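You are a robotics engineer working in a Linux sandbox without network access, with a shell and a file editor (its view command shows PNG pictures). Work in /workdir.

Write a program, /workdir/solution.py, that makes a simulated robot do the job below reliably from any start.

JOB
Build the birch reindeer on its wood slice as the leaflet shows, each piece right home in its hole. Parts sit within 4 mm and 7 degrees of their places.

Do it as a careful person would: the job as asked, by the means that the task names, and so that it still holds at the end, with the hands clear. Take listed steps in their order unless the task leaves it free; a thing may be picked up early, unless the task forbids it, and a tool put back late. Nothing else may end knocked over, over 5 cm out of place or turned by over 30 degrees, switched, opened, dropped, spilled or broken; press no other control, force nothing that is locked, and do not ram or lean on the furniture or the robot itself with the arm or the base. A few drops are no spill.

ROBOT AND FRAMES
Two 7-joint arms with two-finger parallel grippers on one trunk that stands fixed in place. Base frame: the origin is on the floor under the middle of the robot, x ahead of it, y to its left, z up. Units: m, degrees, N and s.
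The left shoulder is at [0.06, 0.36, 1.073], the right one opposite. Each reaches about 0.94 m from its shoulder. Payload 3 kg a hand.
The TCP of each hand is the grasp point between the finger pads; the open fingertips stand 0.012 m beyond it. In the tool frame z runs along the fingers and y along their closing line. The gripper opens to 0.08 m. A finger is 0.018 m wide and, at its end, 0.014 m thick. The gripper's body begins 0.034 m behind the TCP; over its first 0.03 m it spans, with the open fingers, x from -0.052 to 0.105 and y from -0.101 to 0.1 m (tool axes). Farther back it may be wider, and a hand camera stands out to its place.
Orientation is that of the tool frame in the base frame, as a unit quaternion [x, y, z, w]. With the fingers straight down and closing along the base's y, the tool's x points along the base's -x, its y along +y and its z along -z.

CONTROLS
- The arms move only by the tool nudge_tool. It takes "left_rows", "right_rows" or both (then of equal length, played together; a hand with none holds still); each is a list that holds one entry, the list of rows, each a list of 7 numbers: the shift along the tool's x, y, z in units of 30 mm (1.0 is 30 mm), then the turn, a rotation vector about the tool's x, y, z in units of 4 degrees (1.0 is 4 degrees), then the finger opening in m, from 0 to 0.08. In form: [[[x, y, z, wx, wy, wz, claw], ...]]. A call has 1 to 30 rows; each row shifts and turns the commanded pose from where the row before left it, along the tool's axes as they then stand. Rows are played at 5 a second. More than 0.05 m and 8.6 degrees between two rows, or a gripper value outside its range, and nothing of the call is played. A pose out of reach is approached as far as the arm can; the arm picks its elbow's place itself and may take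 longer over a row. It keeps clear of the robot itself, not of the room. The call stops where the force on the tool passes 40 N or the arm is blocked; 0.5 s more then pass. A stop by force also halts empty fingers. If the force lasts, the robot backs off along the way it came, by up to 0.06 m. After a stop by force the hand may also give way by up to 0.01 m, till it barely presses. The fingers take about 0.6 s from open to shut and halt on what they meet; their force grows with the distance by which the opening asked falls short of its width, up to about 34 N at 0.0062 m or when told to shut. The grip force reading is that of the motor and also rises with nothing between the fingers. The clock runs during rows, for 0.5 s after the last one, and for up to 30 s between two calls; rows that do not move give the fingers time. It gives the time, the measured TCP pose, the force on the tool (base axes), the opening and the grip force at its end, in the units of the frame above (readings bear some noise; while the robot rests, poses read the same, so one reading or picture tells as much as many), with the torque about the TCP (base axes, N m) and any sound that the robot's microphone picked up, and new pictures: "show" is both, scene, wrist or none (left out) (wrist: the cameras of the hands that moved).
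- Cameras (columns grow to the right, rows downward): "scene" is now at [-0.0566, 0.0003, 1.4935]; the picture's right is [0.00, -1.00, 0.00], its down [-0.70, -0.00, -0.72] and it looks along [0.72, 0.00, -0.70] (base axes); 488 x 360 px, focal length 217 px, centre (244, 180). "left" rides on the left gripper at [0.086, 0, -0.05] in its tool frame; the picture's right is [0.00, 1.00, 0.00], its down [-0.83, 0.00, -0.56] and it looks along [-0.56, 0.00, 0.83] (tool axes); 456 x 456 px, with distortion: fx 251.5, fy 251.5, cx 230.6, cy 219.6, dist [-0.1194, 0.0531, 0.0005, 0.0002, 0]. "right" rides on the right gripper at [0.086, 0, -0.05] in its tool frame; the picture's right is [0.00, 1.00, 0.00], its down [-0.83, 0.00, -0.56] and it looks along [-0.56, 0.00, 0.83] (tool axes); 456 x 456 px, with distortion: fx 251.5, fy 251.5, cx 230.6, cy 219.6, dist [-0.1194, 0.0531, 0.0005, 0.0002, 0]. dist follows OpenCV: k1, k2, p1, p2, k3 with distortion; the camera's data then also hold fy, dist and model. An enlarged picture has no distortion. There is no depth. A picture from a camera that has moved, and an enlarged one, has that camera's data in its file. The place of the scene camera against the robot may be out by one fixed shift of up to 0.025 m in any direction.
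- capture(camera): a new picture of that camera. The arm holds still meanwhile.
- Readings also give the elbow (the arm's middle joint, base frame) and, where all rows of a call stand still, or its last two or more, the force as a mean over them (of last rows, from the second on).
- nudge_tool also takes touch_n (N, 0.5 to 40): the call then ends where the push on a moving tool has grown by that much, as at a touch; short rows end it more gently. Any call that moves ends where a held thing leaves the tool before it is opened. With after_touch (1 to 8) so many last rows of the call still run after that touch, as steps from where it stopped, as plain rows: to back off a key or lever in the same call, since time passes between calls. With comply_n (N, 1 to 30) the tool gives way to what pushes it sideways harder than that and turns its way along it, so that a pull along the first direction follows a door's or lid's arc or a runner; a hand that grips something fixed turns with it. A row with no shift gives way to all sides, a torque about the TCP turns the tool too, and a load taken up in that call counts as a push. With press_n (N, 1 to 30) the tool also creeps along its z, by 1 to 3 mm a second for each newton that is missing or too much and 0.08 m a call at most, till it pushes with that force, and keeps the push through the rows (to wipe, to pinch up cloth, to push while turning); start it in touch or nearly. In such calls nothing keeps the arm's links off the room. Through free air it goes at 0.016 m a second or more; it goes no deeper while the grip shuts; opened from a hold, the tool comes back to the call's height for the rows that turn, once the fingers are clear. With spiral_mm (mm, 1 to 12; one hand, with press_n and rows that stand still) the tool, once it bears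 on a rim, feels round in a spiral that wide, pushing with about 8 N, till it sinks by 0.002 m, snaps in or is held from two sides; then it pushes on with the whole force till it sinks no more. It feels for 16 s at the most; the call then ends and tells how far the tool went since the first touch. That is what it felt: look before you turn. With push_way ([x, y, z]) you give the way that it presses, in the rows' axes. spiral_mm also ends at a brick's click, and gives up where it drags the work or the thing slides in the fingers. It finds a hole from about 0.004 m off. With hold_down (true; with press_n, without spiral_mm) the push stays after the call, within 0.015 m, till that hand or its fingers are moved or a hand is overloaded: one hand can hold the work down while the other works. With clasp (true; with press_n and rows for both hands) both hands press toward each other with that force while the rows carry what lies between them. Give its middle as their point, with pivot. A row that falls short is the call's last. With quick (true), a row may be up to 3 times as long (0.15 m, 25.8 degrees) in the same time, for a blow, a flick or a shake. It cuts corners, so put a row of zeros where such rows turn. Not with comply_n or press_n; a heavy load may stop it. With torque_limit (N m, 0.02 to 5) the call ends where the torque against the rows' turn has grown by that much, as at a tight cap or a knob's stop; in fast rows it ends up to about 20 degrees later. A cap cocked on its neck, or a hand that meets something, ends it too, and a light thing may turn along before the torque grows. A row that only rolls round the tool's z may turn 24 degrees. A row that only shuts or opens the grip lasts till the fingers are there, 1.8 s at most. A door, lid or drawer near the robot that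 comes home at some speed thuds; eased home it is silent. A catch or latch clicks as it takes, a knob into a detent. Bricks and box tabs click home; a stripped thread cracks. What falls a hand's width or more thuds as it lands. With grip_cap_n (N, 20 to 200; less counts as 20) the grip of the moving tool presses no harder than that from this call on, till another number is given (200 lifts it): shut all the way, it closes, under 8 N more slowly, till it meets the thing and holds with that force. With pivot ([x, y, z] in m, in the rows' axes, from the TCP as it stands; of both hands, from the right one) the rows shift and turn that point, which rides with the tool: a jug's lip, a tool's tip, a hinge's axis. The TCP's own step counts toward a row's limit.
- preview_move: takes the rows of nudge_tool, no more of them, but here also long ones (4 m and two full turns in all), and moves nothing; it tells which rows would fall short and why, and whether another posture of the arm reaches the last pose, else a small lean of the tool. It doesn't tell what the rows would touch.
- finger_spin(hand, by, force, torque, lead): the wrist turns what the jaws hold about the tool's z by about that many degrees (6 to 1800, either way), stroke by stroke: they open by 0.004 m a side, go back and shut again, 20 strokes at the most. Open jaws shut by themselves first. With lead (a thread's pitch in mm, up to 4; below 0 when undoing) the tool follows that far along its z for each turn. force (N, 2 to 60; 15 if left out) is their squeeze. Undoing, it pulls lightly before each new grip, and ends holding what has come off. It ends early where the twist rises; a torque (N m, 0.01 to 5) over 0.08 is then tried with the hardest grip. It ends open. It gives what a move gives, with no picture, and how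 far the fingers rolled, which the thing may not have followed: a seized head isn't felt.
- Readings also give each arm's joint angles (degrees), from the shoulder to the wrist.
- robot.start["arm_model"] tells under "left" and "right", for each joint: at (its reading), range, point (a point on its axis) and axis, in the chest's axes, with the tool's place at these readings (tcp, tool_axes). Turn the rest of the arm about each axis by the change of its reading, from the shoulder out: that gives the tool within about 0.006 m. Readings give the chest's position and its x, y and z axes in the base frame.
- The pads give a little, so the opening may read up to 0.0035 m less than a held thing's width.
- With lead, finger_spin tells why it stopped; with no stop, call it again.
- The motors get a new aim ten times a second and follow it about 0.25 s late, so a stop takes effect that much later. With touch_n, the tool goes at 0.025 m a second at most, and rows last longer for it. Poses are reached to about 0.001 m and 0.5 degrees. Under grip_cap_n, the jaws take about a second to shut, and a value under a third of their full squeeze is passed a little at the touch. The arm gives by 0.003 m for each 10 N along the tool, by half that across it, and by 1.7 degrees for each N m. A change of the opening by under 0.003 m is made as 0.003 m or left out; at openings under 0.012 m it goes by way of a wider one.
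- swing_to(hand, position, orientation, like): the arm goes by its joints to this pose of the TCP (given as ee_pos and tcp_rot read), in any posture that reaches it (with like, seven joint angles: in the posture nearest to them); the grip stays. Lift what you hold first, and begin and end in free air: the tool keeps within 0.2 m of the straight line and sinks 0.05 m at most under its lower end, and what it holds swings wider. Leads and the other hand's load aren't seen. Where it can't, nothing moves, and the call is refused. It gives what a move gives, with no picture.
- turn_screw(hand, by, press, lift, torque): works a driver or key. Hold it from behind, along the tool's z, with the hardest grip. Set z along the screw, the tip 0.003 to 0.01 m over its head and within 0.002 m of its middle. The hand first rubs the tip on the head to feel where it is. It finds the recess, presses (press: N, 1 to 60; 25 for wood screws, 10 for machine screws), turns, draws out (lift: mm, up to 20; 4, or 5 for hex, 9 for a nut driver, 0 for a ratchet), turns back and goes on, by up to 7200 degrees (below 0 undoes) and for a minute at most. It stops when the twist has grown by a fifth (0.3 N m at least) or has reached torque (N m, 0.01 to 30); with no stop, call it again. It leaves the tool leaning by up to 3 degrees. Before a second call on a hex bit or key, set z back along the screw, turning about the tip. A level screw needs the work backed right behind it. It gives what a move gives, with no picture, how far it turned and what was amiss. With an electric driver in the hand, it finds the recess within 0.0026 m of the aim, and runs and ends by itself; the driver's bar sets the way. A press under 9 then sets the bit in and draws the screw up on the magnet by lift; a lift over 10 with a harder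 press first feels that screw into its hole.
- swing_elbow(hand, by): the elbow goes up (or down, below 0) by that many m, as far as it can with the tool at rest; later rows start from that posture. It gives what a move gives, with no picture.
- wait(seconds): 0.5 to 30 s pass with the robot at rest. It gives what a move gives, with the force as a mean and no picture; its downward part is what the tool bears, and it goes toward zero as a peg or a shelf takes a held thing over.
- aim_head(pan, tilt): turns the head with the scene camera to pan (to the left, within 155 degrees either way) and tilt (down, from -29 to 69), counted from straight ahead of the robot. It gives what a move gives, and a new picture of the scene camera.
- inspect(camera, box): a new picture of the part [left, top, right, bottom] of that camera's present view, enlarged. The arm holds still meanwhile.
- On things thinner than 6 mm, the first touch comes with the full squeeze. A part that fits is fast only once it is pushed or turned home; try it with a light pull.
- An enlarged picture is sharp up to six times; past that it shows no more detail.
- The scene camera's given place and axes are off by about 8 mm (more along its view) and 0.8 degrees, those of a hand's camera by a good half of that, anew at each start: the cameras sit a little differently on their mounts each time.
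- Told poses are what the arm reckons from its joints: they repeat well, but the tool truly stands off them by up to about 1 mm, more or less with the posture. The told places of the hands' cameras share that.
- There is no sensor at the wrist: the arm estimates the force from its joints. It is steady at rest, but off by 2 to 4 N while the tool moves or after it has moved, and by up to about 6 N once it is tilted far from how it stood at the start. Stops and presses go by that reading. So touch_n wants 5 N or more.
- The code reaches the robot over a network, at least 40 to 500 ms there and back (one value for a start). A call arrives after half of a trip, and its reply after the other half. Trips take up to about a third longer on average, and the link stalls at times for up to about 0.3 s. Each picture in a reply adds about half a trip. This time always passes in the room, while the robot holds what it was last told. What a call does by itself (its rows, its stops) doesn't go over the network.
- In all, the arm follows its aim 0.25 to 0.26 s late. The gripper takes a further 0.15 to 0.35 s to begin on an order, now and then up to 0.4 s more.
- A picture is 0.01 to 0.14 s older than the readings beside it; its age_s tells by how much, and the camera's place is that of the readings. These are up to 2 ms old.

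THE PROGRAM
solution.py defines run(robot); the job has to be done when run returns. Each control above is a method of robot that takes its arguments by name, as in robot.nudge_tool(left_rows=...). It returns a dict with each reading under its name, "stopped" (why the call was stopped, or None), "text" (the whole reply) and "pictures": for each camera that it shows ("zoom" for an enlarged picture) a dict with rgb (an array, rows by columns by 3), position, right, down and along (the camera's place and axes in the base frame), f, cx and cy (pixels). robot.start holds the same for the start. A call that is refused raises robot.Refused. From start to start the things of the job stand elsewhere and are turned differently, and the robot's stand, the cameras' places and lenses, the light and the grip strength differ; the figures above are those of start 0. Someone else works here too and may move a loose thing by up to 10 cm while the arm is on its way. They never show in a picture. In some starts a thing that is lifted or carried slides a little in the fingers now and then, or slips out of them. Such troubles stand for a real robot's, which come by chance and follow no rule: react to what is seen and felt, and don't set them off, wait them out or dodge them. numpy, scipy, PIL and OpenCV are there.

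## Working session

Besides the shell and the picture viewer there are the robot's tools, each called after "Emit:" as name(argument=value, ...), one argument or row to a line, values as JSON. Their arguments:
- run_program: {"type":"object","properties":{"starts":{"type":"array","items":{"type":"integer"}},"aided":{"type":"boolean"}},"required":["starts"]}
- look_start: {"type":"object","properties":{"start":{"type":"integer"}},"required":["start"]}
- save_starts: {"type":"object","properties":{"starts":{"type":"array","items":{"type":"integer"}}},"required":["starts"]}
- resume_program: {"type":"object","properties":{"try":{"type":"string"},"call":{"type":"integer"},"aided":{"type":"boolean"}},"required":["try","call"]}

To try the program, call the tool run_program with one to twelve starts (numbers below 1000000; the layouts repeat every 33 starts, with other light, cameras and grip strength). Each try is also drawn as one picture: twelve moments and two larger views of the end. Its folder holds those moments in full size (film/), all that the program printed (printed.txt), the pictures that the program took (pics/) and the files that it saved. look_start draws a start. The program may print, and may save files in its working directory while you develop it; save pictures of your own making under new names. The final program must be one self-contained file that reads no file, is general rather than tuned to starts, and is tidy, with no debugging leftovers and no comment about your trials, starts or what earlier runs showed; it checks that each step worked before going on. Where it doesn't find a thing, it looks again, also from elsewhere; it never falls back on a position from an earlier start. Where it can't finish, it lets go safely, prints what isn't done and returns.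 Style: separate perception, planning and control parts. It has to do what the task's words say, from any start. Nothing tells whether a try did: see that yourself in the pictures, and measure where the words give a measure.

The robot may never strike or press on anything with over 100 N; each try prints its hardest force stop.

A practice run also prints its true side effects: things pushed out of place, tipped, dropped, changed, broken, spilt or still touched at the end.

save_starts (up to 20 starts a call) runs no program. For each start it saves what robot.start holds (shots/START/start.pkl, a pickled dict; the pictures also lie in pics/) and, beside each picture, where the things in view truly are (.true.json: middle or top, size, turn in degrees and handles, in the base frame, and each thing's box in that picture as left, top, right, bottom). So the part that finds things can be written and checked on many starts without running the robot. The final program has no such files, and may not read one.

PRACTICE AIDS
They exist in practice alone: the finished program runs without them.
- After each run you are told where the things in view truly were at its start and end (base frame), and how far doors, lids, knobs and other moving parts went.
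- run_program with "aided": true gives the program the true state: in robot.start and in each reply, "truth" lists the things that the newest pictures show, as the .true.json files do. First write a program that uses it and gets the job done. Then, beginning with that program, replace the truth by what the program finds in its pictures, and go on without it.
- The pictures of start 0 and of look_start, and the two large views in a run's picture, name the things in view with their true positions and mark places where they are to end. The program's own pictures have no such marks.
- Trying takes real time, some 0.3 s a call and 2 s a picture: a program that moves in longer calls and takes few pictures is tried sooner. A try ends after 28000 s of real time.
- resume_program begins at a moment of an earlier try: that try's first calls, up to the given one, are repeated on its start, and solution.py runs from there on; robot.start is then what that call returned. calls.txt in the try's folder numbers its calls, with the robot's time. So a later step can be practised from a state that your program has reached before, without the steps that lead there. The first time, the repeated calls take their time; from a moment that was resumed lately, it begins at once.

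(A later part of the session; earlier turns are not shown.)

```bash
cd /workdir && cat src/40_planning*
```

```text
# ======================================================================================
# Planning
# ======================================================================================

APPROACH = 60 * MM          # a hand comes to a part, and leaves it, straight along its fingers from this far
SHORT_OF_HOME = 1.0 * MM    # where a part is let go
ARM_RADIUS = 0.06
ATTITUDES = np.array([turn(apply(turn(Z, towards), X), lean) @ turn(Z, spin) @ DOWN
                      for lean in range(0, 81, 20) for towards in range(0, 360 if lean else 1, 30)
                      for spin in range(0, 360, 30)])


class Arm:
    """Kinematics of one arm, from the robot's own description of it. Joint angles are in radians here."""

    def __init__(self, model, chest):
        self.zero = np.radians(model["at"])
        self.limits = np.radians(model["range"]).T
        self.points = apply(chest, model["point"])
        self.axes = unit(np.array(model["axis"]) @ chest[:3, :3].T)
        self.tool = chest @ frame(Rotation.from_matrix(np.array(model["tool_axes"]).T).as_matrix(), model["tcp"])
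        self.shoulder = self.points[0]

    def forward(self, q):
        """Tool poses, joint points and joint axes for rows of joint angles."""
        poses = np.tile(np.eye(4), (len(q), 1, 1))
        rotation, position = poses[:, :3, :3].copy(), np.zeros((len(q), 3))
        points, axes = np.zeros((2, len(q), 7, 3))
        for j, (point, axis) in enumerate(zip(self.points, self.axes)):
            points[:, j], axes[:, j] = rotation @ point + position, rotation @ axis
            angle, k = (q[:, j] - self.zero[j])[:, None, None], np.cross(np.eye(3), axis)
            rotation = rotation @ (np.eye(3) + np.sin(angle) * k + (1 - np.cos(angle)) * (k @ k))
            position = points[:, j] - rotation @ point
        poses[:, :3, :3], poses[:, :3, 3] = rotation, position
        return poses @ self.tool, points, axes

    def solve(self, goals, seed=None):
        """Elbow-up joint angles for tool poses, and how strained each posture is: inf where there is none."""
        goals = np.asarray(goals)
        reach = goals[:, :3, 3] - 0.207 * goals[:, :3, 2] - self.shoulder
        q = np.tile(np.radians([0, 30, 0, 95, 0, 55, -45]), (len(goals), 1))
        q[:, 0] = np.arctan2(reach[:, 1], reach[:, 0]) * np.sign(self.axes[0, 2])
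        q = q if seed is None else np.broadcast_to(seed, q.shape).copy()
        low, high = self.limits.copy()
        low[[3, 5, 6]], high[6] = (np.radians(42), np.radians(-20), -np.inf), np.inf
        miss, busy = np.ones(len(goals)), np.flatnonzero(np.linalg.norm(reach, axis=1) < 0.81)
        for k in range(30):
            if len(busy):
                step, miss[busy] = self.improve(goals[busy], q[busy], 0.5 if k < 8 else 0.0)
                q[busy] = np.clip(q[busy] + step, low, high)
                busy = busy[(miss[busy] > 0.2 * MM) | (k < 8)]
        middle = self.limits[:, 6].mean()
        q[:, 6] = (q[:, 6] - middle + np.pi) % (2 * np.pi) - np.pi + middle
        _, _, _, elbow, roll, bend, spin = np.degrees(q).T
        spare = np.degrees(self.limits[1, 6] - middle) - np.abs(spin - np.degrees(middle))
        strain = (2 * ramp(elbow, 70, 42) ** 2 + 2 * ramp(elbow, 140, 170) + 0.5 * (roll / 90) ** 2
                  + ramp(bend, 20, -20) ** 2 * 1.5 + 2 * ramp(spare, 45, 12) ** 2)
        return q, np.where((miss < 1 * MM) & (spare > 12) & (np.abs(roll) < 150), strain, np.inf)

    def improve(self, goals, q, ease):
        """A step towards the goals that also eases the rolls of upper arm and forearm, and the miss before it."""
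        poses, points, axes = self.forward(q)
        turning = Rotation.from_matrix(goals[:, :3, :3] @ poses[:, :3, :3].transpose(0, 2, 1)).as_rotvec()
        error = np.concatenate([goals[:, :3, 3] - poses[:, :3, 3], 0.2 * turning], 1)
        slopes = np.concatenate([np.cross(axes, poses[:, None, :3, 3] - points), 0.2 * axes], 2)
        drift = -ease * q * [0, 0, 1, 0, 0.15, 0, 0]
        wanted = error[..., None] - slopes.transpose(0, 2, 1) @ drift[..., None]
        step = drift + (slopes @ np.linalg.solve(slopes.transpose(0, 2, 1) @ slopes + 1e-4 * np.eye(6), wanted))[..., 0]
        return step / np.maximum(1, np.abs(step).max(1, keepdims=True) / 0.5), np.linalg.norm(error, axis=1)

    def spines(self, q):
        """For rows of joint angles, points along the middle of forearm and wrist, and of the bulge on their inner side."""
        _, points, axes = self.forward(q)
        elbow, wrist, hand = points[:, 3], points[:, 4], points[:, 6]
        forearm = [wrist + f * (elbow - wrist) for f in np.linspace(0, 1, 7)]
        bulge = [point - 0.065 * np.sign(self.shoulder[1]) * axes[:, 5] for point in forearm[:3]]
        return np.stack(forearm + bulge + [(wrist + hand) / 2], 1)


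@dataclass(eq=False)
class Hand:
    """What is known of one hand at present."""
    name: str
    arm: Arm
    lens: tuple                     # its camera's focal length, centre and picture width
    mount: np.ndarray
    tool: np.ndarray = None
    joints: np.ndarray = None
    opening: float = FULLY_OPEN
    load: Thing = None              # what it holds, in the tool frame

    @property
    def held(self):
        return self.load.at(self.tool)

    @property
    def grip(self):
        return Grip(inverse(self.load.pose), round(self.opening + 2 * MM, 3))

    @property
    def hulls(self):
        return gripper_hulls(round(self.opening, 3)) + ([Hull(self.load.solids, 8 * MM)] if self.load else [])

    def solids(self, tool):
        return [s.at(tool) for s in finger_solids(self.opening) + PALM + CAMERA_HOUSING[:1]]

    def surface(self, tool, joints):
        """Points all over the hand, its load and the forearm."""
        shell = ball(ARM_RADIUS / MM).surface(35 * MM)
        return np.concatenate([apply(tool, hull.points) for hull in self.hulls]
                              + [shell + point for point in self.arm.spines(joints[None])[0]])

    def outlook(self, tool):
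        """The view that its camera would have, without a picture."""
        focal, centre, width = self.lens
        return View(np.empty((width, width, 0)), focal, centre, tool, self.mount, self.solids(tool)[:-1])


@dataclass
class World:
    """What is known of the table at present."""
    left: Hand
    right: Hand
    table: float = TABLE_GUESS
    slice: Thing = None
    built: dict = field(default_factory=dict)       # the things in their seats
    loose: list = field(default_factory=list)
    clutter: np.ndarray = field(default_factory=lambda: np.zeros((0, 3)))

    @property
    def hands(self):
        return self.left, self.right

    def other(self, hand):
        return self.right if hand is self.left else self.left

    @property
    def reindeer(self):
        return ([self.slice] if self.slice else []) + list(self.built.values())

    def things(self, without=()):
        return [t for t in self.reindeer + self.loose if t not in without]

    def blockers(self, without=()):
        """All that may stand in a camera's way, but for the hands."""
        top = box((0, -2000, -50), (2000, 2000, 0)).at(shift(z=self.table))
        return [top] + [s for t in self.things(without) for s in t.solids]

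    def riding_on(self, thing):
        """A built thing, and all that moves with it."""
        if thing.kind is HEAD:
            return [thing] + [t for seat, t in self.built.items() if seat.parent is HEAD]
        return [thing] + [t for t in self.reindeer if t is not thing and thing.kind in (SLICE, BODY)]

    def bears(self, seat):
        """Whether what carries a seat is there."""
        return all(any(t.kind is kind for t in self.reindeer) for kind in (seat.parent, *seat.guides) if kind is not seat.kind)

    def move_together(self, things, pose):
        """Moves things as one, so that the first has this pose."""
        change = pose @ inverse(things[0].pose)
        for thing in things:
            thing.pose = change @ thing.pose

    def place_of(self, seat):
        parent = next(t for t in self.reindeer if t.kind is seat.parent)
        return Thing(seat.kind, parent.pose @ seat.pose)

    def guides(self, seat):
        return [t for t in self.reindeer if t.kind in seat.guides]


class Space:
    """The room that the hands have to move in."""

    def __init__(self, world, without=(), extra=()):
        self.table = world.table
        self.points = np.concatenate([world.clutter, *[t.points for t in world.things(without)], *extra])
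        self.tree = cKDTree(self.points)

    def room(self, hulls, tool, spine, enough):
        """How clear a hand and its forearm are of the table, and of all else."""
        lowest = min((hull.points @ tool[2, :3]).min() for hull in hulls) + tool[2, 3]
        arm = self.tree.query(spine, distance_upper_bound=ARM_RADIUS + enough)[0].min() - ARM_RADIUS
        return (min(lowest, spine[:, 2].min() - ARM_RADIUS) - self.table,
                min(arm, room_around(hulls, (self.points - tool[:3, 3]) @ tool[:3, :3], enough)))

    def around(self, point):
        """The same, for hands that stay close to a point; quicker to ask."""
        part = copy.copy(self)
        part.points = self.points[np.linalg.norm(self.points - point, axis=1) < 0.3]
        return part


def space_of(world, hand, without=()):
    """The room that one hand has while the other stays where it is."""
    other = world.other(hand)
    return Space(world, without, [other.surface(other.tool, other.joints)])


def tightness(room, ample):
    return 4 * max(0.0, 1 - room / ample) ** 3 if room > 0.7 * MM else np.inf


# ---------- routes ----------

def raised(hand, tool, joints, level):
    """The tool lifted till all that it carries is above a level, and drawn in if the arm needs that."""
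    lowest = min(apply(tool, hull.points)[:, 2].min() for hull in hand.hulls)
    inward = unit((hand.arm.shoulder - tool[:3, 3]) * (1, 1, 0))
    poses = [moved(tool, max(0.0, level - lowest) * Z + pull * inward) for pull in (0, 0.02, 0.05, 0.09)]
    q, strain = hand.arm.solve(poses, joints)
    first = np.argmax(np.isfinite(strain))
    return poses[first], q[first]


def plan_route(world, hand, goal, stride, floor):
    """Poses that lead a hand to a goal: up, across by its joints, and down, as low over a floor as there is room."""
    arm, hulls, space = hand.arm, hand.hulls, space_of(world, hand)
    (goal_joints,), (strain,) = arm.solve([goal])
    if not np.isfinite(strain):
        raise Trouble(f"the {hand.name} hand cannot reach where it has to go")

    def least_room(poses, q):
        return min(min(space.room(hulls, pose, spine, 30 * MM)) for pose, spine in zip(poses, arm.spines(q)))

    def upright_room(end, top, joints):
        """The room on the straight way between an end of the route and the way across, and at that end."""
        poses = [end] + line(end, top, 15 * MM)
        q, _ = arm.solve(poses, joints)
        return least_room(poses, q), least_room(poses[:1], q[:1])

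    @functools.cache
    def route(level):
        (a, qa), (b, qb) = raised(hand, hand.tool, hand.joints, level), raised(hand, goal, goal_joints, level)
        q = np.linspace(qa, qb, 200)
        poses, across, last = arm.forward(q)[0], [], a
        for k in range(len(q) - 1):
            distance, angle = gap(last, poses[k + 1])
            if distance > stride or angle > 7.5:
                across.append(k)
                last = poses[k]
        return (line(hand.tool, a, stride) + list(poses[across]) + line(last, b, stride) + line(b, goal, stride),
                least_room(poses[across + [0, -1]], q[across + [0, -1]]),
                [upright_room(hand.tool, a, hand.joints), upright_room(goal, b, goal_joints)])

    levels = [0.0] * (gap(hand.tool, goal)[0] < 0.1) + list(world.table + np.arange(floor, 0.42, 0.04))
    for wide, narrow in ((25 * MM, 8 * MM), (10 * MM, 2 * MM)):
        for level in levels:
            poses, room, ends = route(level)
            if room >= wide and all(least >= min(narrow, at_end - 1 * MM) for least, at_end in ends):
                return poses
    raise Trouble(f"there is no free way for the {hand.name} hand")


# ---------- where to take and to put a part ----------

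@dataclass
class Stand:
    """A tool pose for one grip on a part at a given place."""
    cost: float
    tool: np.ndarray = None


def plan_stands(space, hand, part, grips, seated=False):
    """For each grip, the best tool pose to take a loose part, or to let a part go in its seat."""
    kind, arm, space = part.kind, hand.arm, space.around(part.position)
    way = part.pose[:3, 2] if seated else Z
    pose, ample = (moved(part.pose, SHORT_OF_HOME * way), 5 * MM) if seated else (part.pose, 14 * MM)
    tools = np.array([pose @ kind.symmetries @ grip.pose for grip in grips]).reshape(-1, 4, 4)
    q, strain = np.zeros((len(tools), 7)), np.where(tools[:, 2, 2] < 0.2, 0.0, np.inf)
    lift = shift(*way * (kind.entry + 20 * MM))
    for step, poses in enumerate((tools, tools @ shift(z=-APPROACH), lift @ tools)):
        open_ = np.isfinite(strain)
        q[open_], more = arm.solve(poses[open_], q[open_] if step else None)
        strain[open_] = np.maximum(strain[open_], more + 0.4 * (1 + poses[open_, 2, 2]))
        spines = spines if step else arm.spines(q)
    stands = []
    for grip, members in zip(grips, np.arange(len(tools)).reshape(len(grips), -1)):
        best = Stand(np.inf)
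        for k in members[np.argsort(strain[members])]:
            if strain[k] >= best.cost - 0.05:
                break
            cost, worst = strain[k], np.array([ample, ample])
            for offset in (0 * Z, -0.015 * tools[k, :3, 2], -0.04 * tools[k, :3, 2], 0.015 * way, lift[:3, 3]):
                if cost < best.cost:
                    room = space.room(gripper_hulls(grip.opening), moved(tools[k], offset), spines[k] + offset, ample)
                    worst = np.minimum(worst, room)
                    cost = strain[k] + tightness(worst[0], 6 * MM) + tightness(worst[1], ample)
            if cost < best.cost:
                best = Stand(cost, tools[k])
        stands.append(best)
    return stands


def costs(stands):
    return np.array([stand.cost for stand in stands])


@dataclass
class Transfer:
    """How a part gets into the hand that will put it in: by passing it on, or by way of a stop on the table."""
    cost: float
    hand: Hand = None
    grip: Grip = None
    tool: np.ndarray = None
    passes: list = field(default_factory=list)      # the grips of the hands that take it over, in turn
    stopover: np.ndarray = None


def plan_transfer(world, part, place):
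    """The cheapest way to bring a loose part to its place."""
    kind, space = part.kind, Space(world, [part])
    grips = usable_grips(kind)
    dislike = np.array([grip.cost for grip in grips])
    picks = {hand: plan_stands(space, hand, part, grips) for hand in world.hands}
    puts = {hand: costs(plan_stands(space, hand, place, grips, True)) for hand in world.hands}

    def cheapest(onward):
        """The best transfer, given for each hand what it costs to go on from each grip."""
        totals = {hand: costs(picks[hand]) + dislike + onward[hand] for hand in world.hands}
        hand = min(totals, key=lambda h: totals[h].min())
        k = totals[hand].argmin()
        return k, Transfer(totals[hand][k], hand, grips[k], picks[hand][k].tool)

    _, best = cheapest(puts)
    if best.cost > 6 and not kind.spins:
        onward, choices = puts, []
        for _ in range(2):
            options = {hand: 5 + passing_costs(kind) + dislike + onward[world.other(hand)] for hand in world.hands}
            onward = {hand: options[hand].min(1) for hand in world.hands}
            choices.insert(0, {hand: options[hand].argmin(1) for hand in world.hands})
            k, transfer = cheapest(onward)
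            giver = transfer.hand
            for choice in choices:
                k, giver = choice[giver][k], world.other(giver)
                transfer.passes.append(grips[k])
            best = min(best, transfer, key=lambda t: t.cost)
    if best.cost > 7 and kind not in (LEG, ANTLER):
        for spot in free_spots(world, space, kind, kind.rests[0])[:6]:
            there = {hand: costs(plan_stands(space, hand, spot, grips)) for hand in world.hands}
            rest = min((there[hand] + dislike + puts[hand]).min() for hand in world.hands)
            _, transfer = cheapest({hand: 4 + there[hand] + rest for hand in world.hands})
            transfer.stopover = spot.pose
            best = min(best, transfer, key=lambda t: t.cost)
    return best


def plan_fetch(world, seat):
    """The loose part that is easiest to bring to a seat, and how."""
    plans = [(part, plan_transfer(world, part, world.place_of(seat))) for part in world.loose if part.kind is seat.kind]
    return min(plans, key=lambda plan: plan[1].cost, default=(None, Transfer(np.inf)))


def plan_facing(world):
    """The slice's holes let the reindeer face either way: the slice's pose for the way that is easier to build."""
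    def effort(pose):
        trial, total = replace(world, slice=Thing(SLICE, pose), built={}, loose=list(world.loose)), 0.0
        for seat in SEATS:
            if seat.kind is not LEG:
                part, transfer = plan_fetch(trial, seat)
                trial.loose = [t for t in trial.loose if t is not part and t.kind is not LEG]
                total += min(transfer.cost, 50)
            trial.built[seat] = trial.place_of(seat)
        return total

    return min(world.slice.pose, world.slice.pose @ turn(Z, 180), key=effort)


def plan_put_down(world, hand):
    """The tool pose at which a hand sets what it holds on a free spot of the table."""
    kind, space = hand.load.kind, space_of(world, hand)
    for rest in kind.rests:
        for spot in free_spots(world, space, kind, rest):
            stand, = plan_stands(space, hand, spot, [hand.grip])
            if stand.cost < 6:
                return stand.tool
    raise Trouble(f"there is no place to put the {kind.name} down")


def free_spots(world, space, kind, rest):
    """Places on the table where a part can be put down, roomy ones within easy reach of both arms first."""
    rest = moved(rest, -apply(rest, kind.points)[:, 2].min() * Z)
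    middle = np.mean([t.position for t in world.things()], 0)
    marks, spots = spread(kind.points, 60), []
    for x, y in itertools.product(np.arange(0.6, 0.8, 0.025), middle[1] + np.arange(-0.25, 0.25, 0.025)):
        for yaw in range(0, 360 if abs(rest[2, 2]) < 0.99 or not kind.spins else 1, 45):
            pose = shift(x, y, world.table) @ turn(Z, yaw) @ rest
            room = space.tree.query(apply(pose, marks), distance_upper_bound=45 * MM)[0].min()
            if room > 15 * MM:
                spots.append((np.hypot(x - 0.55, y) - 6 * min(room, 45 * MM), pose))
    chosen = []
    for _, pose in sorted(spots, key=lambda s: s[0]):
        if len(chosen) < 24 and all(gap(pose, c.pose)[0] > 0.05 or gap(pose, c.pose)[1] > 60 for c in chosen):
            chosen.append(Thing(kind, pose))
    return chosen


def plan_meeting(world, giver, grip):
    """A pose for the giving hand in free air, at which the other can take its load by a grip."""
    taker, space = world.other(giver), Space(world)
    relative = giver.load.pose @ grip.pose
    places = [shift(x, y, world.table + z) for x in (0.5, 0.6) for y in (-0.08, 0.08) for z in (0.22, 0.32)]
    tools = np.concatenate([place @ ATTITUDES for place in places])
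    tools = tools[(tools @ relative)[:, 2, 2] < 0.2]
    (q, strain), (their_q, their_strain) = giver.arm.solve(tools), taker.arm.solve(tools @ relative)
    strain = strain + their_strain + 3 * (tools[:, 2, 3] - world.table)
    for k in np.argsort(strain)[:np.isfinite(strain).sum()]:
        own, theirs = giver.arm.spines(q[[k]])[0], taker.arm.spines(their_q[[k]])[0]
        apart = np.linalg.norm(own[:, None] - theirs, axis=-1).min()
        if (apart > 3 * ARM_RADIUS and min(space.room(giver.hulls, tools[k], own, 0.05)) > 0.04
                and min(space.room(taker.hulls, tools[k] @ relative, theirs, 0.05)) > 0.04):
            return tools[k]
    raise Trouble(f"the hands cannot meet to pass the {giver.load.kind.name}")


# ---------- where to look from ----------

def plan_outlooks(world, hand, target, distances, room, spins=1, lowest=10):
    """Free tool poses from which a hand's camera looks at a point, with their costs: the easiest for each
    direction of view, so many degrees above the level at least, and each of so many ranges of the camera's roll."""
    sights = [CAMERA_MOUNT[:3, 3] + d * apply(turn(Y, -angle), Z) for d in distances for angle in (12, 30, 48)]
    tools = np.concatenate([shift(*target) @ ATTITUDES @ shift(*-sight) for sight in sights])
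    tools = tools[tools[:, 2, 3] > world.table + 0.11]
    q, cost = hand.arm.solve(tools)
    outward = (tools @ CAMERA_MOUNT)[:, :3, 3] - target
    distance = np.linalg.norm(outward, axis=1)
    cost += 5 * distance + 0.7 * (1 + tools[:, 2, 2])
    slope, bearing = np.arcsin(outward[:, 2] / distance), np.arctan2(outward[:, 1], outward[:, 0])
    roll = np.arctan2(tools[:, 1, 0], tools[:, 0, 0]) % (2 * np.pi)
    bins = np.c_[slope // 0.35, bearing * np.cos(slope // 0.35 * 0.35) // 0.45, roll * spins // (2 * np.pi)]
    space, hulls, found, tries = space_of(world, hand), hand.hulls, {}, collections.Counter()
    for k in np.argsort(cost)[:np.isfinite(cost).sum()]:
        key = tuple(bins[k])
        if key not in found and tries[key] < 5 and slope[k] > np.radians(lowest):
            tries[key] += 1
            if min(space.room(hulls, tools[k], hand.arm.spines(q[[k]])[0], room)) >= room:
                found[key] = Stand(cost[k], tools[k])
    return list(found.values())


def survey_stations(world, hand):
    """Tool poses from which a hand's camera looks down on its half of the table, from near and from far."""
    stations = {"left": [(0.60, 0.44, 0, 12), (0.60, 0.24, 0, 12), (0.80, 0.44, -150, 16), (0.80, 0.24, 180, 16),
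                         (0.80, 0.05, 180, 22)],
                "right": [(0.60, -0.33, 0, 12), (0.60, -0.14, 0, 12), (0.59, 0.04, 0, 8), (0.80, -0.14, 180, 16),
                          (0.80, -0.33, 150, 16)]}
    return [shift(x, y, world.table + 0.39) @ turn(Z, yaw) @ turn(Y, lean) @ DOWN @ shift(*-CAMERA_MOUNT[:3, 3])
            for x, y, yaw, lean in stations[hand.name]]


def parking(world, hand):
    return shift(0.42, 1.3 * hand.arm.shoulder[1], world.table + 0.32) @ DOWN


def varied(stands, count):
    """So many tool poses, easy ones, that are turned as differently as can be."""
    chosen = [min(stands, key=lambda s: s.cost).tool] if stands else []
    while len(chosen) < min(count, len(stands)):
        chosen.append(max(stands, key=lambda s: min(gap(s.tool, c)[1] for c in chosen) - 12 * s.cost).tool)
    return chosen


def plan_review(world, hand):
    """Two tool poses from which a hand's camera sees the reindeer's parts best between them."""
    middle, parts = joined(world.reindeer).points.mean(0), world.reindeer[-7:]
    middle[2] = (world.table + max(t.points[:, 2].max() for t in parts)) / 2
    stands = plan_outlooks(world, hand, middle, (0.3, 0.36), 50 * MM, lowest=25)
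    chosen = []

    def doubt(stand):
        views = [hand.outlook(s.tool) for s in chosen + [stand]]
        return 0.3 * stand.cost + np.mean([uncertainty([EdgeFinder(v, world.blockers([t])) for v in views], t,
                                                       STANDING_LEEWAY if t.kind is SLICE else SEATED_LEEWAY.about(t.pose),
                                                       t.position) for t in parts]) / (0.2 * MM)

    while len(chosen) < min(2, len(stands)):
        chosen.append(min((s for s in stands if not any(s is c for c in chosen)), key=doubt))
    return [stand.tool for stand in chosen]


def plan_peek(world, hand, seat, gate):
    """A tool pose a little before the gate of a seat, from which its own camera sees best where the seat is."""
    place, guides = world.place_of(seat), world.guides(seat)
    way, guide, blockers = place.pose[:3, 2], joined(guides), world.blockers(guides)
    sideways = gate[:3, 1]
    offsets = [back * MM * way + side * MM * sideways + ahead * MM * np.cross(way, sideways) for back in (14, 30)
               for side, ahead in ((0, 0), (25, 0), (-25, 0), (55, 0), (-55, 0), (0, 25), (0, -25))]
    space, hulls, best = space_of(world, hand), hand.hulls, Stand(np.inf, moved(gate, offsets[0]))
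    q, strain = hand.arm.solve([moved(gate, offset) for offset in offsets])
    for offset, spine, cost in zip(offsets, hand.arm.spines(q), strain):
        tool, over = moved(gate, offset), moved(gate, (offset @ way) * way)
        room = min(min(space.room(hulls, pose, spine, 12 * MM)) for pose in line(over, tool, 10 * MM))
        finder = EdgeFinder(hand.outlook(tool), blockers + hand.load.at(tool).solids)
        doubt = uncertainty([finder], guide, GUIDE_LEEWAY, place.mouth)
        cost = 0.3 * cost + tightness(room - 2 * MM, 10 * MM) + doubt / (0.2 * MM) + np.linalg.norm(offset) / (40 * MM)
        if cost < best.cost:
            best = Stand(cost, tool)
    return best.tool


def plan_witness(world, holder, guides):
    """A pose from which the other hand's camera adds most to what the holder sees of its load; None if there is none."""
    witness, held, guide = world.other(holder), holder.held, joined(guides)
    own = EdgeFinder(holder.outlook(holder.tool), world.blockers())
    in_the_way, best = holder.solids(holder.tool), Stand(np.inf)
    for stand in plan_outlooks(world, witness, held.tip, (0.2, 0.27, 0.36), 60 * MM):
        view = witness.outlook(stand.tool)
        view.focal, view.centre = view.framing(held.tip, 60 * MM)
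        doubt = uncertainty([own, EdgeFinder(view, world.blockers() + in_the_way)], held,
                            LOAD_LEEWAY.about(holder.tool), held.tip)
        finder = EdgeFinder(view, world.blockers(guides) + in_the_way + held.solids)
        cost = 0.4 * stand.cost + (doubt + 0.25 * uncertainty([finder], guide, ARMS_LEEWAY, held.tip)) / (0.15 * MM)
        if cost < best.cost:
            best = Stand(cost, stand.tool)
    return best.tool
```

```bash
cd /workdir && cat src/50_control* src/60_job*
```

```text
# ======================================================================================
# Control
# ======================================================================================

class Rig:
    """Moves the hands and takes their pictures, and keeps what is known of them up to date."""

    def __init__(self, robot):
        self.robot, start = robot, robot.start
        chest = frame(np.array(start["chest axes"]).T, start["chest position"])
        self.hands = []
        for name in ("left", "right"):
            picture = start["pictures"][name]
            lens = picture["f"], np.array([picture["cx"], picture["cy"]]), len(picture["rgb"])
            self.hands.append(Hand(name, Arm(start["arm_model"][name], chest), lens, CAMERA_MOUNT))
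        self.note(start)
        self.aim = {hand: hand.tool for hand in self.hands}         # the commanded poses
        self.claw = {hand: FULLY_OPEN for hand in self.hands}       # the commanded openings

    def note(self, reply):
        for hand in self.hands:
            hand.tool = frame(Rotation.from_quat(reply[f"{hand.name}_tcp_rot"]).as_matrix(), reply[f"{hand.name}_ee_pos"])
            hand.joints = np.radians(reply[f"{hand.name}_joint angles"])
            hand.opening = max(0.0, reply[f"{hand.name}_width"])

    def play(self, hand, poses, rest=0, **options):
        """Leads a hand through poses and lets it rest for so many rows. Any stop is a Trouble, and so is a lost load."""
        poses = list(poses) + [poses[-1]] * rest
        for first in range(0, len(poses), 30):
            path = [self.aim[hand]] + poses[first:first + 30]
            steps = [difference(a, b) for a, b in zip(path, path[1:])]
            rows = [[*(step[:3] / 0.03).tolist(), *(np.degrees(step[3:]) / 4).tolist(), float(self.claw[hand])]
                    for step in steps]
            try:
                reply = self.robot.nudge_tool(**{f"{hand.name}_rows": [rows]}, **options)
            except self.robot.Refused as reason:
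                raise Trouble(f"a move of the {hand.name} hand was refused: {reason}") from None
            self.note(reply)
            stop = reply["stopped"] or ("it is out of reach" if "out of reach" in reply["text"] else None)
            self.aim[hand] = hand.tool if stop else path[-1]
            if hand.load and hand.opening < 2 * MM:
                name, hand.load = hand.load.kind.name, None
                raise Trouble(f"the {name} is no longer in the {hand.name} hand")
            if stop:
                raise Trouble(f"the {hand.name} hand did not arrive: {stop}")

    def glide(self, hand, goal, stride, rest=0, **options):
        self.play(hand, line(self.aim[hand], goal, stride, 4.0), rest, **options)

    def push(self, hand, offset, stride, rest=0):
        self.glide(hand, moved(self.aim[hand], offset), stride, rest)

    def settle(self, hand, goal, point):
        """Takes out the arm's following error at a goal, as judged at a point that rides with the tool."""
        for _ in range(3):
            error = goal @ inverse(hand.tool)
            if np.linalg.norm(apply(error, point) - point) < 0.3 * MM and gap(goal, hand.tool)[1] < 0.4:
                return
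            self.glide(hand, error @ self.aim[hand], 2 * MM, rest=1)

    def set_fingers(self, hand, opening):
        if abs(self.claw[hand] - opening) > 0.1 * MM or opening > hand.opening + 2 * MM:
            self.claw[hand] = opening
            self.play(hand, [self.aim[hand]])

    def picture(self, hand, box):
        zoom = self.robot.inspect(camera=hand.name, box=[int(side) for side in box])["pictures"]["zoom"]
        solids = hand.solids(hand.tool)[:-1] + [s for h in self.hands if h is not hand for s in h.solids(h.tool)]
        return View(zoom["rgb"].astype(np.float32), zoom["f"], np.array([zoom["cx"], zoom["cy"]]) - 0.5,
                    hand.tool, hand.mount, solids)

    def wide_picture(self, hand):
        """All that a hand's camera sees beyond the fingers."""
        _, (middle, _), width = hand.lens
        side = 3 * width // 4
        return self.picture(hand, [middle - side // 2, 0, middle - side // 2 + side, side])

    def close_up(self, hand, points, margin):
        """An enlarged picture of these points and a margin around them."""
        focal, _, width = hand.lens
        pixels, depth = hand.outlook(hand.tool).project(points)
        low, high = np.clip([pixels.min(0), pixels.max(0)], 0, width)
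        side = int(np.clip((high - low).max() + 2 * margin * focal / np.median(depth), width / 6 + 1, width))
        corner = np.clip((low + high - side) / 2, 0, width - side).astype(int)
        return self.picture(hand, [*corner, *(corner + side)])


# ======================================================================================
# The job
# ======================================================================================

GATE = 3 * MM               # how far before its hole a part is lined up
LEAST_SUPPORT = 0.42        # below this a sighting is not believed


class Builder:
    """Carries out the leaflet's steps, checks each, and starts over from what it sees when one goes wrong."""

    def __init__(self, robot):
        self.rig = Rig(robot)
        self.world = World(*self.rig.hands)
        self.prepared = self.approved = False

    @property
    def open_seats(self):
        return [seat for seat in SEATS if seat not in self.world.built]

    @property
    def holder(self):
        return next((hand for hand in self.world.hands if hand.load), None)

    def work(self):
        setbacks = collections.Counter()
        while not self.approved and sum(setbacks.values()) < 14 and max(setbacks.values(), default=0) < 6:
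            try:
                if not self.prepared:
                    self.prepare()
                elif setbacks:
                    self.take_stock(setbacks[len(self.world.built)])
                while self.open_seats:
                    self.add(self.open_seats[0])
                self.approve()
            except Trouble as trouble:
                print(f"Setback: {trouble}.")
                setbacks[len(self.world.built)] += 1

    def wind_up(self):
        """Lets go safely, draws the hands back and tells how things stand."""
        for hand in self.world.hands:
            try:
                if hand.load:
                    self.put_down(hand, plan_put_down(self.world, hand))
                self.park(hand)
            except Trouble as trouble:
                print(f"Not done: clearing the {hand.name} hand, as {trouble}.")
        if self.approved:
            print("The reindeer is built, and every piece was seen in its place.")
        else:
            print("Not done:", ", ".join(seat.kind.name for seat in self.open_seats) or "the final check")

    # ---------- moving about ----------

    def travel(self, hand, goal, floor=0.11):
        self.rig.play(hand, plan_route(self.world, hand, goal, (25 if hand.load else 42) * MM, floor), rest=4)

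    def park(self, hand, floor=0.11):
        if not hand.load:
            if gap(hand.tool, parking(self.world, hand))[0] > 0.02:
                self.travel(hand, parking(self.world, hand), floor)
            self.rig.set_fingers(hand, FULLY_OPEN)

    def take(self, hand, tool, grip):
        """Comes in along the fingers and shuts them on a part; backs out again if that does not feel right."""
        before = tool @ shift(z=-APPROACH)
        self.rig.glide(hand, before, 8 * MM)
        try:
            self.rig.glide(hand, tool, 5 * MM, touch_n=12)
            self.rig.settle(hand, tool, tool[:3, 3])
            self.rig.set_fingers(hand, 0.0)
            if not max(grip.width - 5 * MM, 2 * MM) < hand.opening < grip.width + 2 * MM:
                raise Trouble(f"the fingers shut to {hand.opening / MM:.1f} mm, not to {grip.width / MM:.0f} mm")
        except Trouble:
            self.rig.set_fingers(hand, grip.opening)
            self.rig.glide(hand, before, 8 * MM)
            raise

    def let_go(self, hand, opening):
        hand.load = None
        self.rig.set_fingers(hand, opening)
        if hand.opening < opening - 3 * MM:
            self.rig.play(hand, [self.rig.aim[hand]], rest=4)
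        self.rig.glide(hand, self.rig.aim[hand] @ shift(z=-APPROACH), 8 * MM, rest=3)

    # ---------- finding things ----------

    def prepare(self):
        """Finds the slice, tunes both cameras on it, finds all else, and decides which way the reindeer faces."""
        world = self.world
        views = self.look_over_table()
        survey = Survey([view for _, view in views], world.table)
        found = survey.find({SLICE: 1}, [])
        if not found:
            raise Trouble("the wood slice is not to be seen")
        world.slice, world.clutter = found[0], survey.clutter(found)
        poses = [self.tune_camera(hand) for hand in world.hands]
        world.slice.pose = twisted(poses[0], difference(*poses) / 2)
        world.table = world.slice.position[2] - SLICE.rests[0][2, 3]
        self.find_parts([replace(view, mount=hand.mount) for hand, view in views])
        world.slice.pose = plan_facing(world)
        self.prepared = True

    def look_over_table(self):
        views, floor = [], TALLEST + 0.02
        for hand in self.world.hands:
            self.park(self.world.other(hand), floor)
            self.rig.set_fingers(hand, FULLY_OPEN)
            for tool in survey_stations(self.world, hand):
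                self.travel(hand, tool, floor)
                views.append((hand, self.rig.wide_picture(hand)))
        return views

    def tune_camera(self, hand):
        """Learns how a camera sits on its hand from views of the slice, and gives the slice's pose."""
        world, views = self.world, []
        self.park(world.other(hand))
        for tool in varied(plan_outlooks(world, hand, world.slice.position, (0.18, 0.24), 45 * MM, 6), 6):
            self.travel(hand, tool)
            views.append(self.rig.close_up(hand, world.slice.points, 15 * MM))
        pose = world.slice.pose
        for leeway in (UNTUNED_LEEWAY, ARMS_LEEWAY):
            sightings = {view: measure([EdgeFinder(view, [])], SLICE, pose, leeway) for view in views}
            sightings = {view: sighting for view, sighting in sightings.items() if sighting.support > LEAST_SUPPORT}
            if len(sightings) < 4:
                raise Trouble(f"the {hand.name} camera shows the slice too seldom")
            mount, pose, misfit = calibrate(list(sightings), list(sightings.values()))
            views = [replace(view, mount=mount) for view in views]
        if misfit > 0.8 * MM:
            raise Trouble(f"the {hand.name} camera's views of the slice disagree by {misfit / MM:.1f} mm")
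        hand.mount = mount
        return pose

    def find_parts(self, views):
        world, survey = self.world, Survey(views, self.world.table)
        wanted = {kind: kind.count - sum(t.kind is kind for t in world.reindeer) for kind in KINDS}
        world.loose = survey.find(wanted, world.reindeer)
        world.clutter = survey.clutter(world.things())

    def take_stock(self, failures):
        """After a setback: finds out anew where the reindeer is, what is on it, and where the loose parts are."""
        world = self.world
        if self.holder and failures < 3:
            self.back_away(self.holder)
            self.find_reindeer(world.other(self.holder))
            return
        if self.holder:
            self.park(world.other(self.holder))
            self.put_down(self.holder, plan_put_down(world, self.holder))
        views = [view for _, view in self.look_over_table()]
        self.find_reindeer(world.hands[failures % 2], views)
        self.find_parts(views)

    def back_away(self, hand):
        """Takes a loaded hand up and towards its shoulder, out of the other camera's way."""
        inward = unit((hand.arm.shoulder - self.world.slice.position) * (1, 1, 0))
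        spot = self.world.slice.position + 0.16 * inward + 0.2 * Z
        self.travel(hand, frame(hand.tool[:3, :3], spot))

    def find_reindeer(self, hand, wide_views=()):
        world = self.world
        self.park(world.other(hand))
        self.rig.set_fingers(hand, FULLY_OPEN)
        if not wide_views:
            wide_views = []
            for tool in varied(plan_outlooks(world, hand, world.slice.position, (0.4,), 80 * MM, lowest=50), 3):
                self.travel(hand, tool, 0.2)
                wide_views.append(self.rig.wide_picture(hand))
        for found in Survey(wide_views, world.table).find({SLICE: 1}, []):
            offset = (found.position - world.slice.position) * (1, 1, 0)
            if np.linalg.norm(offset) > 8 * MM:
                world.move_together(world.reindeer, moved(world.slice.pose, offset))
        self.review(hand)

    def review(self, hand):
        """Looks at the reindeer from two sides and strikes off what has gone. Gives the faults of what is there."""
        world, finders = self.world, []
        for tool in plan_review(world, hand):
            self.travel(hand, tool)
            whole = joined(world.reindeer)
            view = self.rig.close_up(hand, whole.points, 20 * MM)
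            finder = EdgeFinder(view, world.blockers(world.reindeer) + (self.holder.held.solids if self.holder else []))
            seen = measure([finder], whole.kind, whole.pose, GUIDE_LEEWAY)
            if seen.support < 0.55 and not finders:
                seen = max((measure([finder], whole.kind, whole.pose @ turn(Z, a), GUIDE_LEEWAY) for a in range(0, 360, 9)),
                           key=lambda s: s.support - 0.0003 * gap(s.pose, whole.pose)[1])
            if seen.support < 0.35:
                raise Trouble("the slice and what stands on it are not where they were")
            if not finders:
                world.move_together(world.reindeer, seen.pose)
            finders.append(replace(view, tool=world.slice.pose @ inverse(seen.pose) @ view.tool))
        faults = {}
        for seat in [seat for seat in SEATS if seat in world.built]:
            faults[seat] = self.check(seat, finders) if world.bears(seat) else None
            if faults[seat] is None:
                print(f"The {seat.kind.name} is no longer in its place.")
                del world.built[seat], faults[seat]
        return faults

    def check(self, seat, views):
        """How far a part stands out of its hole and is turned in it; None if it is not there."""
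        world = self.world
        part, place = world.built[seat], world.place_of(seat)
        seen = measure([EdgeFinder(view, world.blockers([part])) for view in views], seat.kind, part.pose,
                       SEATED_LEEWAY.about(place.pose))
        if seen.samples < 25:
            return 0.0, 0.0
        if seen.support < 0.3:
            return None
        part.pose, error = seen.pose, difference(place.pose, seen.pose)
        return error[2], np.degrees(error[5]) * (not seat.kind.spins)

    def examine(self, hand, part):
        """Measures a loose part from where the hand stands."""
        world = self.world
        finder = EdgeFinder(self.rig.close_up(hand, part.points, 14 * MM), world.blockers([part]))
        rest = part.kind.rests[0]
        standing = angle_between(part.pose[:3, 2], Z) < 3 and abs(part.position[2] - world.table - rest[2, 3]) < 3 * MM
        guesses = look_alikes(part)
        if standing:
            guesses = [shift(*g[:2, 3], world.table) @ turn(Z, heading(g[:3, 0])) @ rest for g in guesses]
        seen = max((measure([finder], part.kind, guess, STANDING_LEEWAY if standing else FALLEN_LEEWAY) for guess in guesses),
                   key=lambda s: s.support)
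        if seen.support < LEAST_SUPPORT:
            raise Trouble(f"the {part.kind.name} is not where it was")
        part.pose = seen.pose

    # ---------- one step of the leaflet ----------

    def add(self, seat):
        if self.holder and self.holder.load.kind is not seat.kind:
            self.put_down(self.holder, plan_put_down(self.world, self.holder))
        for _ in range(5):
            if not self.holder:
                self.fetch(seat)
        if not self.holder:
            raise Trouble(f"the {seat.kind.name} could not be taken up")
        self.put_in(self.holder, seat)
        print(f"The {seat.kind.name} is in.")

    def fetch(self, seat):
        """Takes up a part for a seat. Ends with empty hands if the part lies otherwise than thought, or needs a stopover."""
        world, rig = self.world, self.rig
        part, transfer = plan_fetch(world, seat)
        if not np.isfinite(transfer.cost):
            raise Trouble(f"no way was found to bring the {seat.kind.name} to its place" if part
                          else f"no {seat.kind.name} is to be seen")
        hand, planned = transfer.hand, part.pose
        self.park(world.other(hand))
        rig.set_fingers(hand, transfer.grip.opening)
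        self.travel(hand, transfer.tool @ shift(z=-APPROACH))
        self.examine(hand, part)
        tool = part.pose @ inverse(planned) @ transfer.tool
        if gap(tool, transfer.tool)[0] > 6 * MM or gap(tool, transfer.tool)[1] > 6:
            return
        self.take(hand, tool, transfer.grip)
        world.loose.remove(part)
        hand.load = centred(part.at(inverse(hand.tool)), transfer.grip)
        rig.push(hand, 30 * MM * Z, 6 * MM)
        for grip in transfer.passes:
            self.pass_on(self.holder, grip)
        if transfer.stopover is not None:
            stand, = plan_stands(Space(world), hand, Thing(seat.kind, transfer.stopover), [hand.grip])
            self.put_down(hand, stand.tool if np.isfinite(stand.cost) else plan_put_down(world, hand))

    def put_down(self, hand, tool):
        """Sets what a hand holds on the table, feeling for the touch."""
        self.travel(hand, moved(tool, 30 * MM * Z))
        part = hand.load.at(tool)
        self.weigh_up(hand, [self.rig.close_up(hand, hand.held.points, 10 * MM)])
        tool = part.pose @ inverse(hand.load.pose)
        self.rig.glide(hand, moved(tool, 4 * MM * Z), 5 * MM)
        self.rig.settle(hand, moved(tool, 4 * MM * Z), part.tip)
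        self.rig.push(hand, -4.5 * MM * Z, 0.7 * MM)
        self.world.loose.append(part)
        self.let_go(hand, hand.grip.opening)

    def pass_on(self, giver, grip):
        """Has the other hand take a part over by a given grip."""
        world, taker = self.world, self.world.other(giver)
        self.park(taker)
        self.travel(giver, plan_meeting(world, giver, grip))
        self.rig.set_fingers(taker, grip.opening)
        self.travel(taker, giver.held.pose @ grip.pose @ shift(z=-APPROACH))
        self.weigh_up(giver, [self.rig.close_up(giver, giver.held.points, 10 * MM)])
        finder = EdgeFinder(self.rig.close_up(taker, giver.held.points, 10 * MM), world.blockers())
        seen = measure([finder], giver.load.kind, giver.held.pose, PASSING_LEEWAY.about(giver.tool))
        if seen.support < 0.35:
            raise Trouble(f"the {taker.name} camera does not show the {giver.load.kind.name} in the other hand")
        self.take(taker, seen.pose @ grip.pose, grip)
        taker.load = centred(Thing(giver.load.kind, inverse(taker.tool) @ seen.pose), grip)
        self.let_go(giver, giver.grip.opening)
        self.park(giver)

    def weigh_up(self, hand, views):
        """Measures how a part sits in the fingers."""
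        finders, kind = [EdgeFinder(view, self.world.blockers()) for view in views], hand.load.kind
        seen = measure(finders, kind, hand.held.pose, LOAD_LEEWAY.about(hand.tool))
        if seen.support < 0.6:
            slid = measure(finders, kind, hand.held.pose, SLID_LEEWAY.about(hand.tool))
            seen = slid if slid.support > seen.support + 0.05 else seen
        if seen.support < 0.35:
            raise Trouble(f"the pictures do not show how the {kind.name} sits in the fingers")
        hand.load = Thing(kind, inverse(hand.tool) @ seen.pose)

    def line_up(self, hand, seat, witness):
        """Measures a seat and the part for it in the same pictures. Gives the error of the witness's arm."""
        world, guides = self.world, self.world.guides(seat)
        guide, mouth = joined(guides), world.place_of(seat).mouth
        points = np.concatenate([guide.points[np.linalg.norm(guide.points - mouth, axis=1) < 55 * MM], hand.held.points])
        blockers = world.blockers(guides) + hand.held.solids
        views = [self.rig.close_up(hand, points, 8 * MM)]
        seen = measure([EdgeFinder(views[0], blockers)], guide.kind, guide.pose, GUIDE_LEEWAY)
        if seen.support < LEAST_SUPPORT:
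            raise Trouble(f"the {guide.kind.name} is not where it was")
        world.move_together(world.riding_on(guides[0]), seen.pose)
        error = np.eye(4)
        if witness:
            view = self.rig.close_up(witness, points, 8 * MM)
            also = measure([EdgeFinder(view, blockers)], guide.kind, seen.pose, ARMS_LEEWAY)
            if also.support > LEAST_SUPPORT:
                error = seen.pose @ inverse(also.pose)
                views.append(replace(view, tool=error @ view.tool))
        self.weigh_up(hand, views)
        return error

    def put_in(self, hand, seat):
        """Brings a held part before its hole, lines it up by sight, slides it home and lets go."""
        world, witness = self.world, None
        for attempt in range(6):
            place = world.place_of(seat)
            stand, = plan_stands(Space(world), hand, place, [hand.grip], True)
            if not np.isfinite(stand.cost):
                raise Trouble(f"the {seat.kind.name} cannot be put in as it is held")
            turned = frame((inverse(place.pose) @ stand.tool @ hand.load.pose)[:3, :3])
            self.park(world.other(hand))
            self.travel(hand, plan_peek(world, hand, seat, moved(stand.tool, (seat.kind.entry + GATE) * place.pose[:3, 2])))
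            outlook = plan_witness(world, hand, world.guides(seat))
            witness = None if outlook is None else world.other(hand)
            if witness:
                self.travel(witness, outlook)
            error = self.line_up(hand, seat, witness)
            home = world.place_of(seat).pose @ turned @ inverse(hand.load.pose)
            if gap(home, stand.tool)[0] < 7 * MM and gap(home, stand.tool)[1] < 5:
                if self.slide_in(hand, seat, home, witness):
                    break
        else:
            raise Trouble(f"the {seat.kind.name} does not go into its hole")
        world.built[seat] = part = world.place_of(seat)
        self.let_go(hand, hand.grip.opening)
        views = [self.rig.close_up(h, part.points, 10 * MM) for h in (hand, witness) if h]
        fault = self.check(seat, views[:1] + [replace(view, tool=error @ view.tool) for view in views[1:]])
        if fault is None:
            del world.built[seat]
            raise Trouble(f"the {seat.kind.name} is not in its hole")
        if fault[0] > 2.5 * MM:
            self.correct(seat, fault)

    def slide_in(self, hand, seat, home, witness):
        """Slides a part into its hole in short stages; backs out and gives False if it does not enter."""
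        rig, place = self.rig, self.world.place_of(seat)
        out, entry = place.pose[:3, 2], seat.kind.entry
        gate = moved(home, (entry + GATE) * out)
        over = moved(gate, max(0.0, (hand.tool[:3, 3] - gate[:3, 3]) @ out) * out)
        rig.play(hand, line(rig.aim[hand], over, 8 * MM, 2.0) + line(over, gate, 5 * MM), rest=2)
        rig.settle(hand, gate, place.mouth)
        start, aim, depth = hand.tool[:3, 3], rig.aim[hand], -GATE
        stages = np.linspace(4.5 * MM, entry - SHORT_OF_HOME, int(entry / (6 * MM)) + 1)
        try:
            for stage in stages:
                rig.glide(hand, moved(aim, -(GATE + stage) * out), 1.3 * MM)
                depth = (start - hand.tool[:3, 3]) @ out - GATE
                if stage - depth > 2 * MM:
                    break
                if seat.snug and stage == stages[0] and not self.has_entered(hand, seat, witness):
                    depth = 0.0
                    break
        except Trouble:
            if not hand.load:
                raise
        if depth < 5 * MM:
            rig.glide(hand, over, 2.5 * MM)
            return False
        rig.push(hand, max(0.0, (hand.tool[:3, 3] - rig.aim[hand][:3, 3]) @ out - 0.5 * MM) * out, 2 * MM)
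        return True

    def has_entered(self, hand, seat, witness):
        """Whether pictures show the part's plug in the hole, rather than pushing the work away or giving way itself."""
        self.line_up(hand, seat, witness)
        place = self.world.place_of(seat)
        offset = (hand.held.tip - place.mouth) @ place.pose[:3, :3]
        return np.hypot(offset[0], offset[1]) < 2 * MM and offset[2] < -2.2 * MM

    def correct(self, seat, fault):
        """Takes hold of a part in its hole, to turn it straight and push it home."""
        world, part, (proud, twist) = self.world, self.world.built[seat], fault
        space, grips = Space(world, [part]), usable_grips(seat.kind)
        _, hand, grip, tool = min(((stand.cost + grip.cost, hand, grip, stand.tool) for hand in world.hands
                                   for grip, stand in zip(grips, plan_stands(space, hand, part, grips))), key=lambda o: o[0])
        if tool is None:
            raise Trouble(f"the {seat.kind.name} is not home and cannot be reached")
        self.park(world.other(hand))
        self.rig.set_fingers(hand, grip.opening)
        self.travel(hand, tool @ shift(z=-APPROACH))
        finder = EdgeFinder(self.rig.close_up(hand, part.points, 10 * MM), world.blockers([part]))
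        seen = Thing(seat.kind, measure([finder], seat.kind, part.pose, ARMS_LEEWAY).pose)
        self.take(hand, seen.pose @ inverse(part.pose) @ tool, grip)
        axis = frame(seen.pose[:3, :3], seen.tip)
        change = axis @ shift(z=-max(0.0, proud - SHORT_OF_HOME)) @ turn(Z, -twist) @ inverse(axis)
        try:
            self.rig.play(hand, line(self.rig.aim[hand], change @ self.rig.aim[hand], 0.7 * MM, 0.7), rest=2)
            world.move_together(world.riding_on(part), change @ part.pose)
        finally:
            self.let_go(hand, grip.opening)

    def approve(self):
        """Looks the finished reindeer over, and mends what is not right home or not straight."""
        world = self.world
        for attempt in range(4):
            hand = sorted(world.hands, key=lambda h: np.linalg.norm(h.arm.shoulder - world.slice.position))[attempt % 2]
            self.park(world.other(hand))
            self.rig.set_fingers(hand, FULLY_OPEN)
            faults = self.review(hand)
            if self.open_seats:
                raise Trouble("a part has come off again")
            wrong = [seat for seat, (proud, twist) in faults.items()
                     if proud > 2.5 * MM or (seat.kind is HEAD and abs(twist) > 2)]
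            if not wrong:
                self.approved = True
                return
            self.correct(wrong[0], faults[wrong[0]])
        raise Trouble(f"the {wrong[0].kind.name} does not stay right in its place")


def run(robot):
    builder = Builder(robot)
    try:
        builder.work()
    finally:
        builder.wind_up()
```

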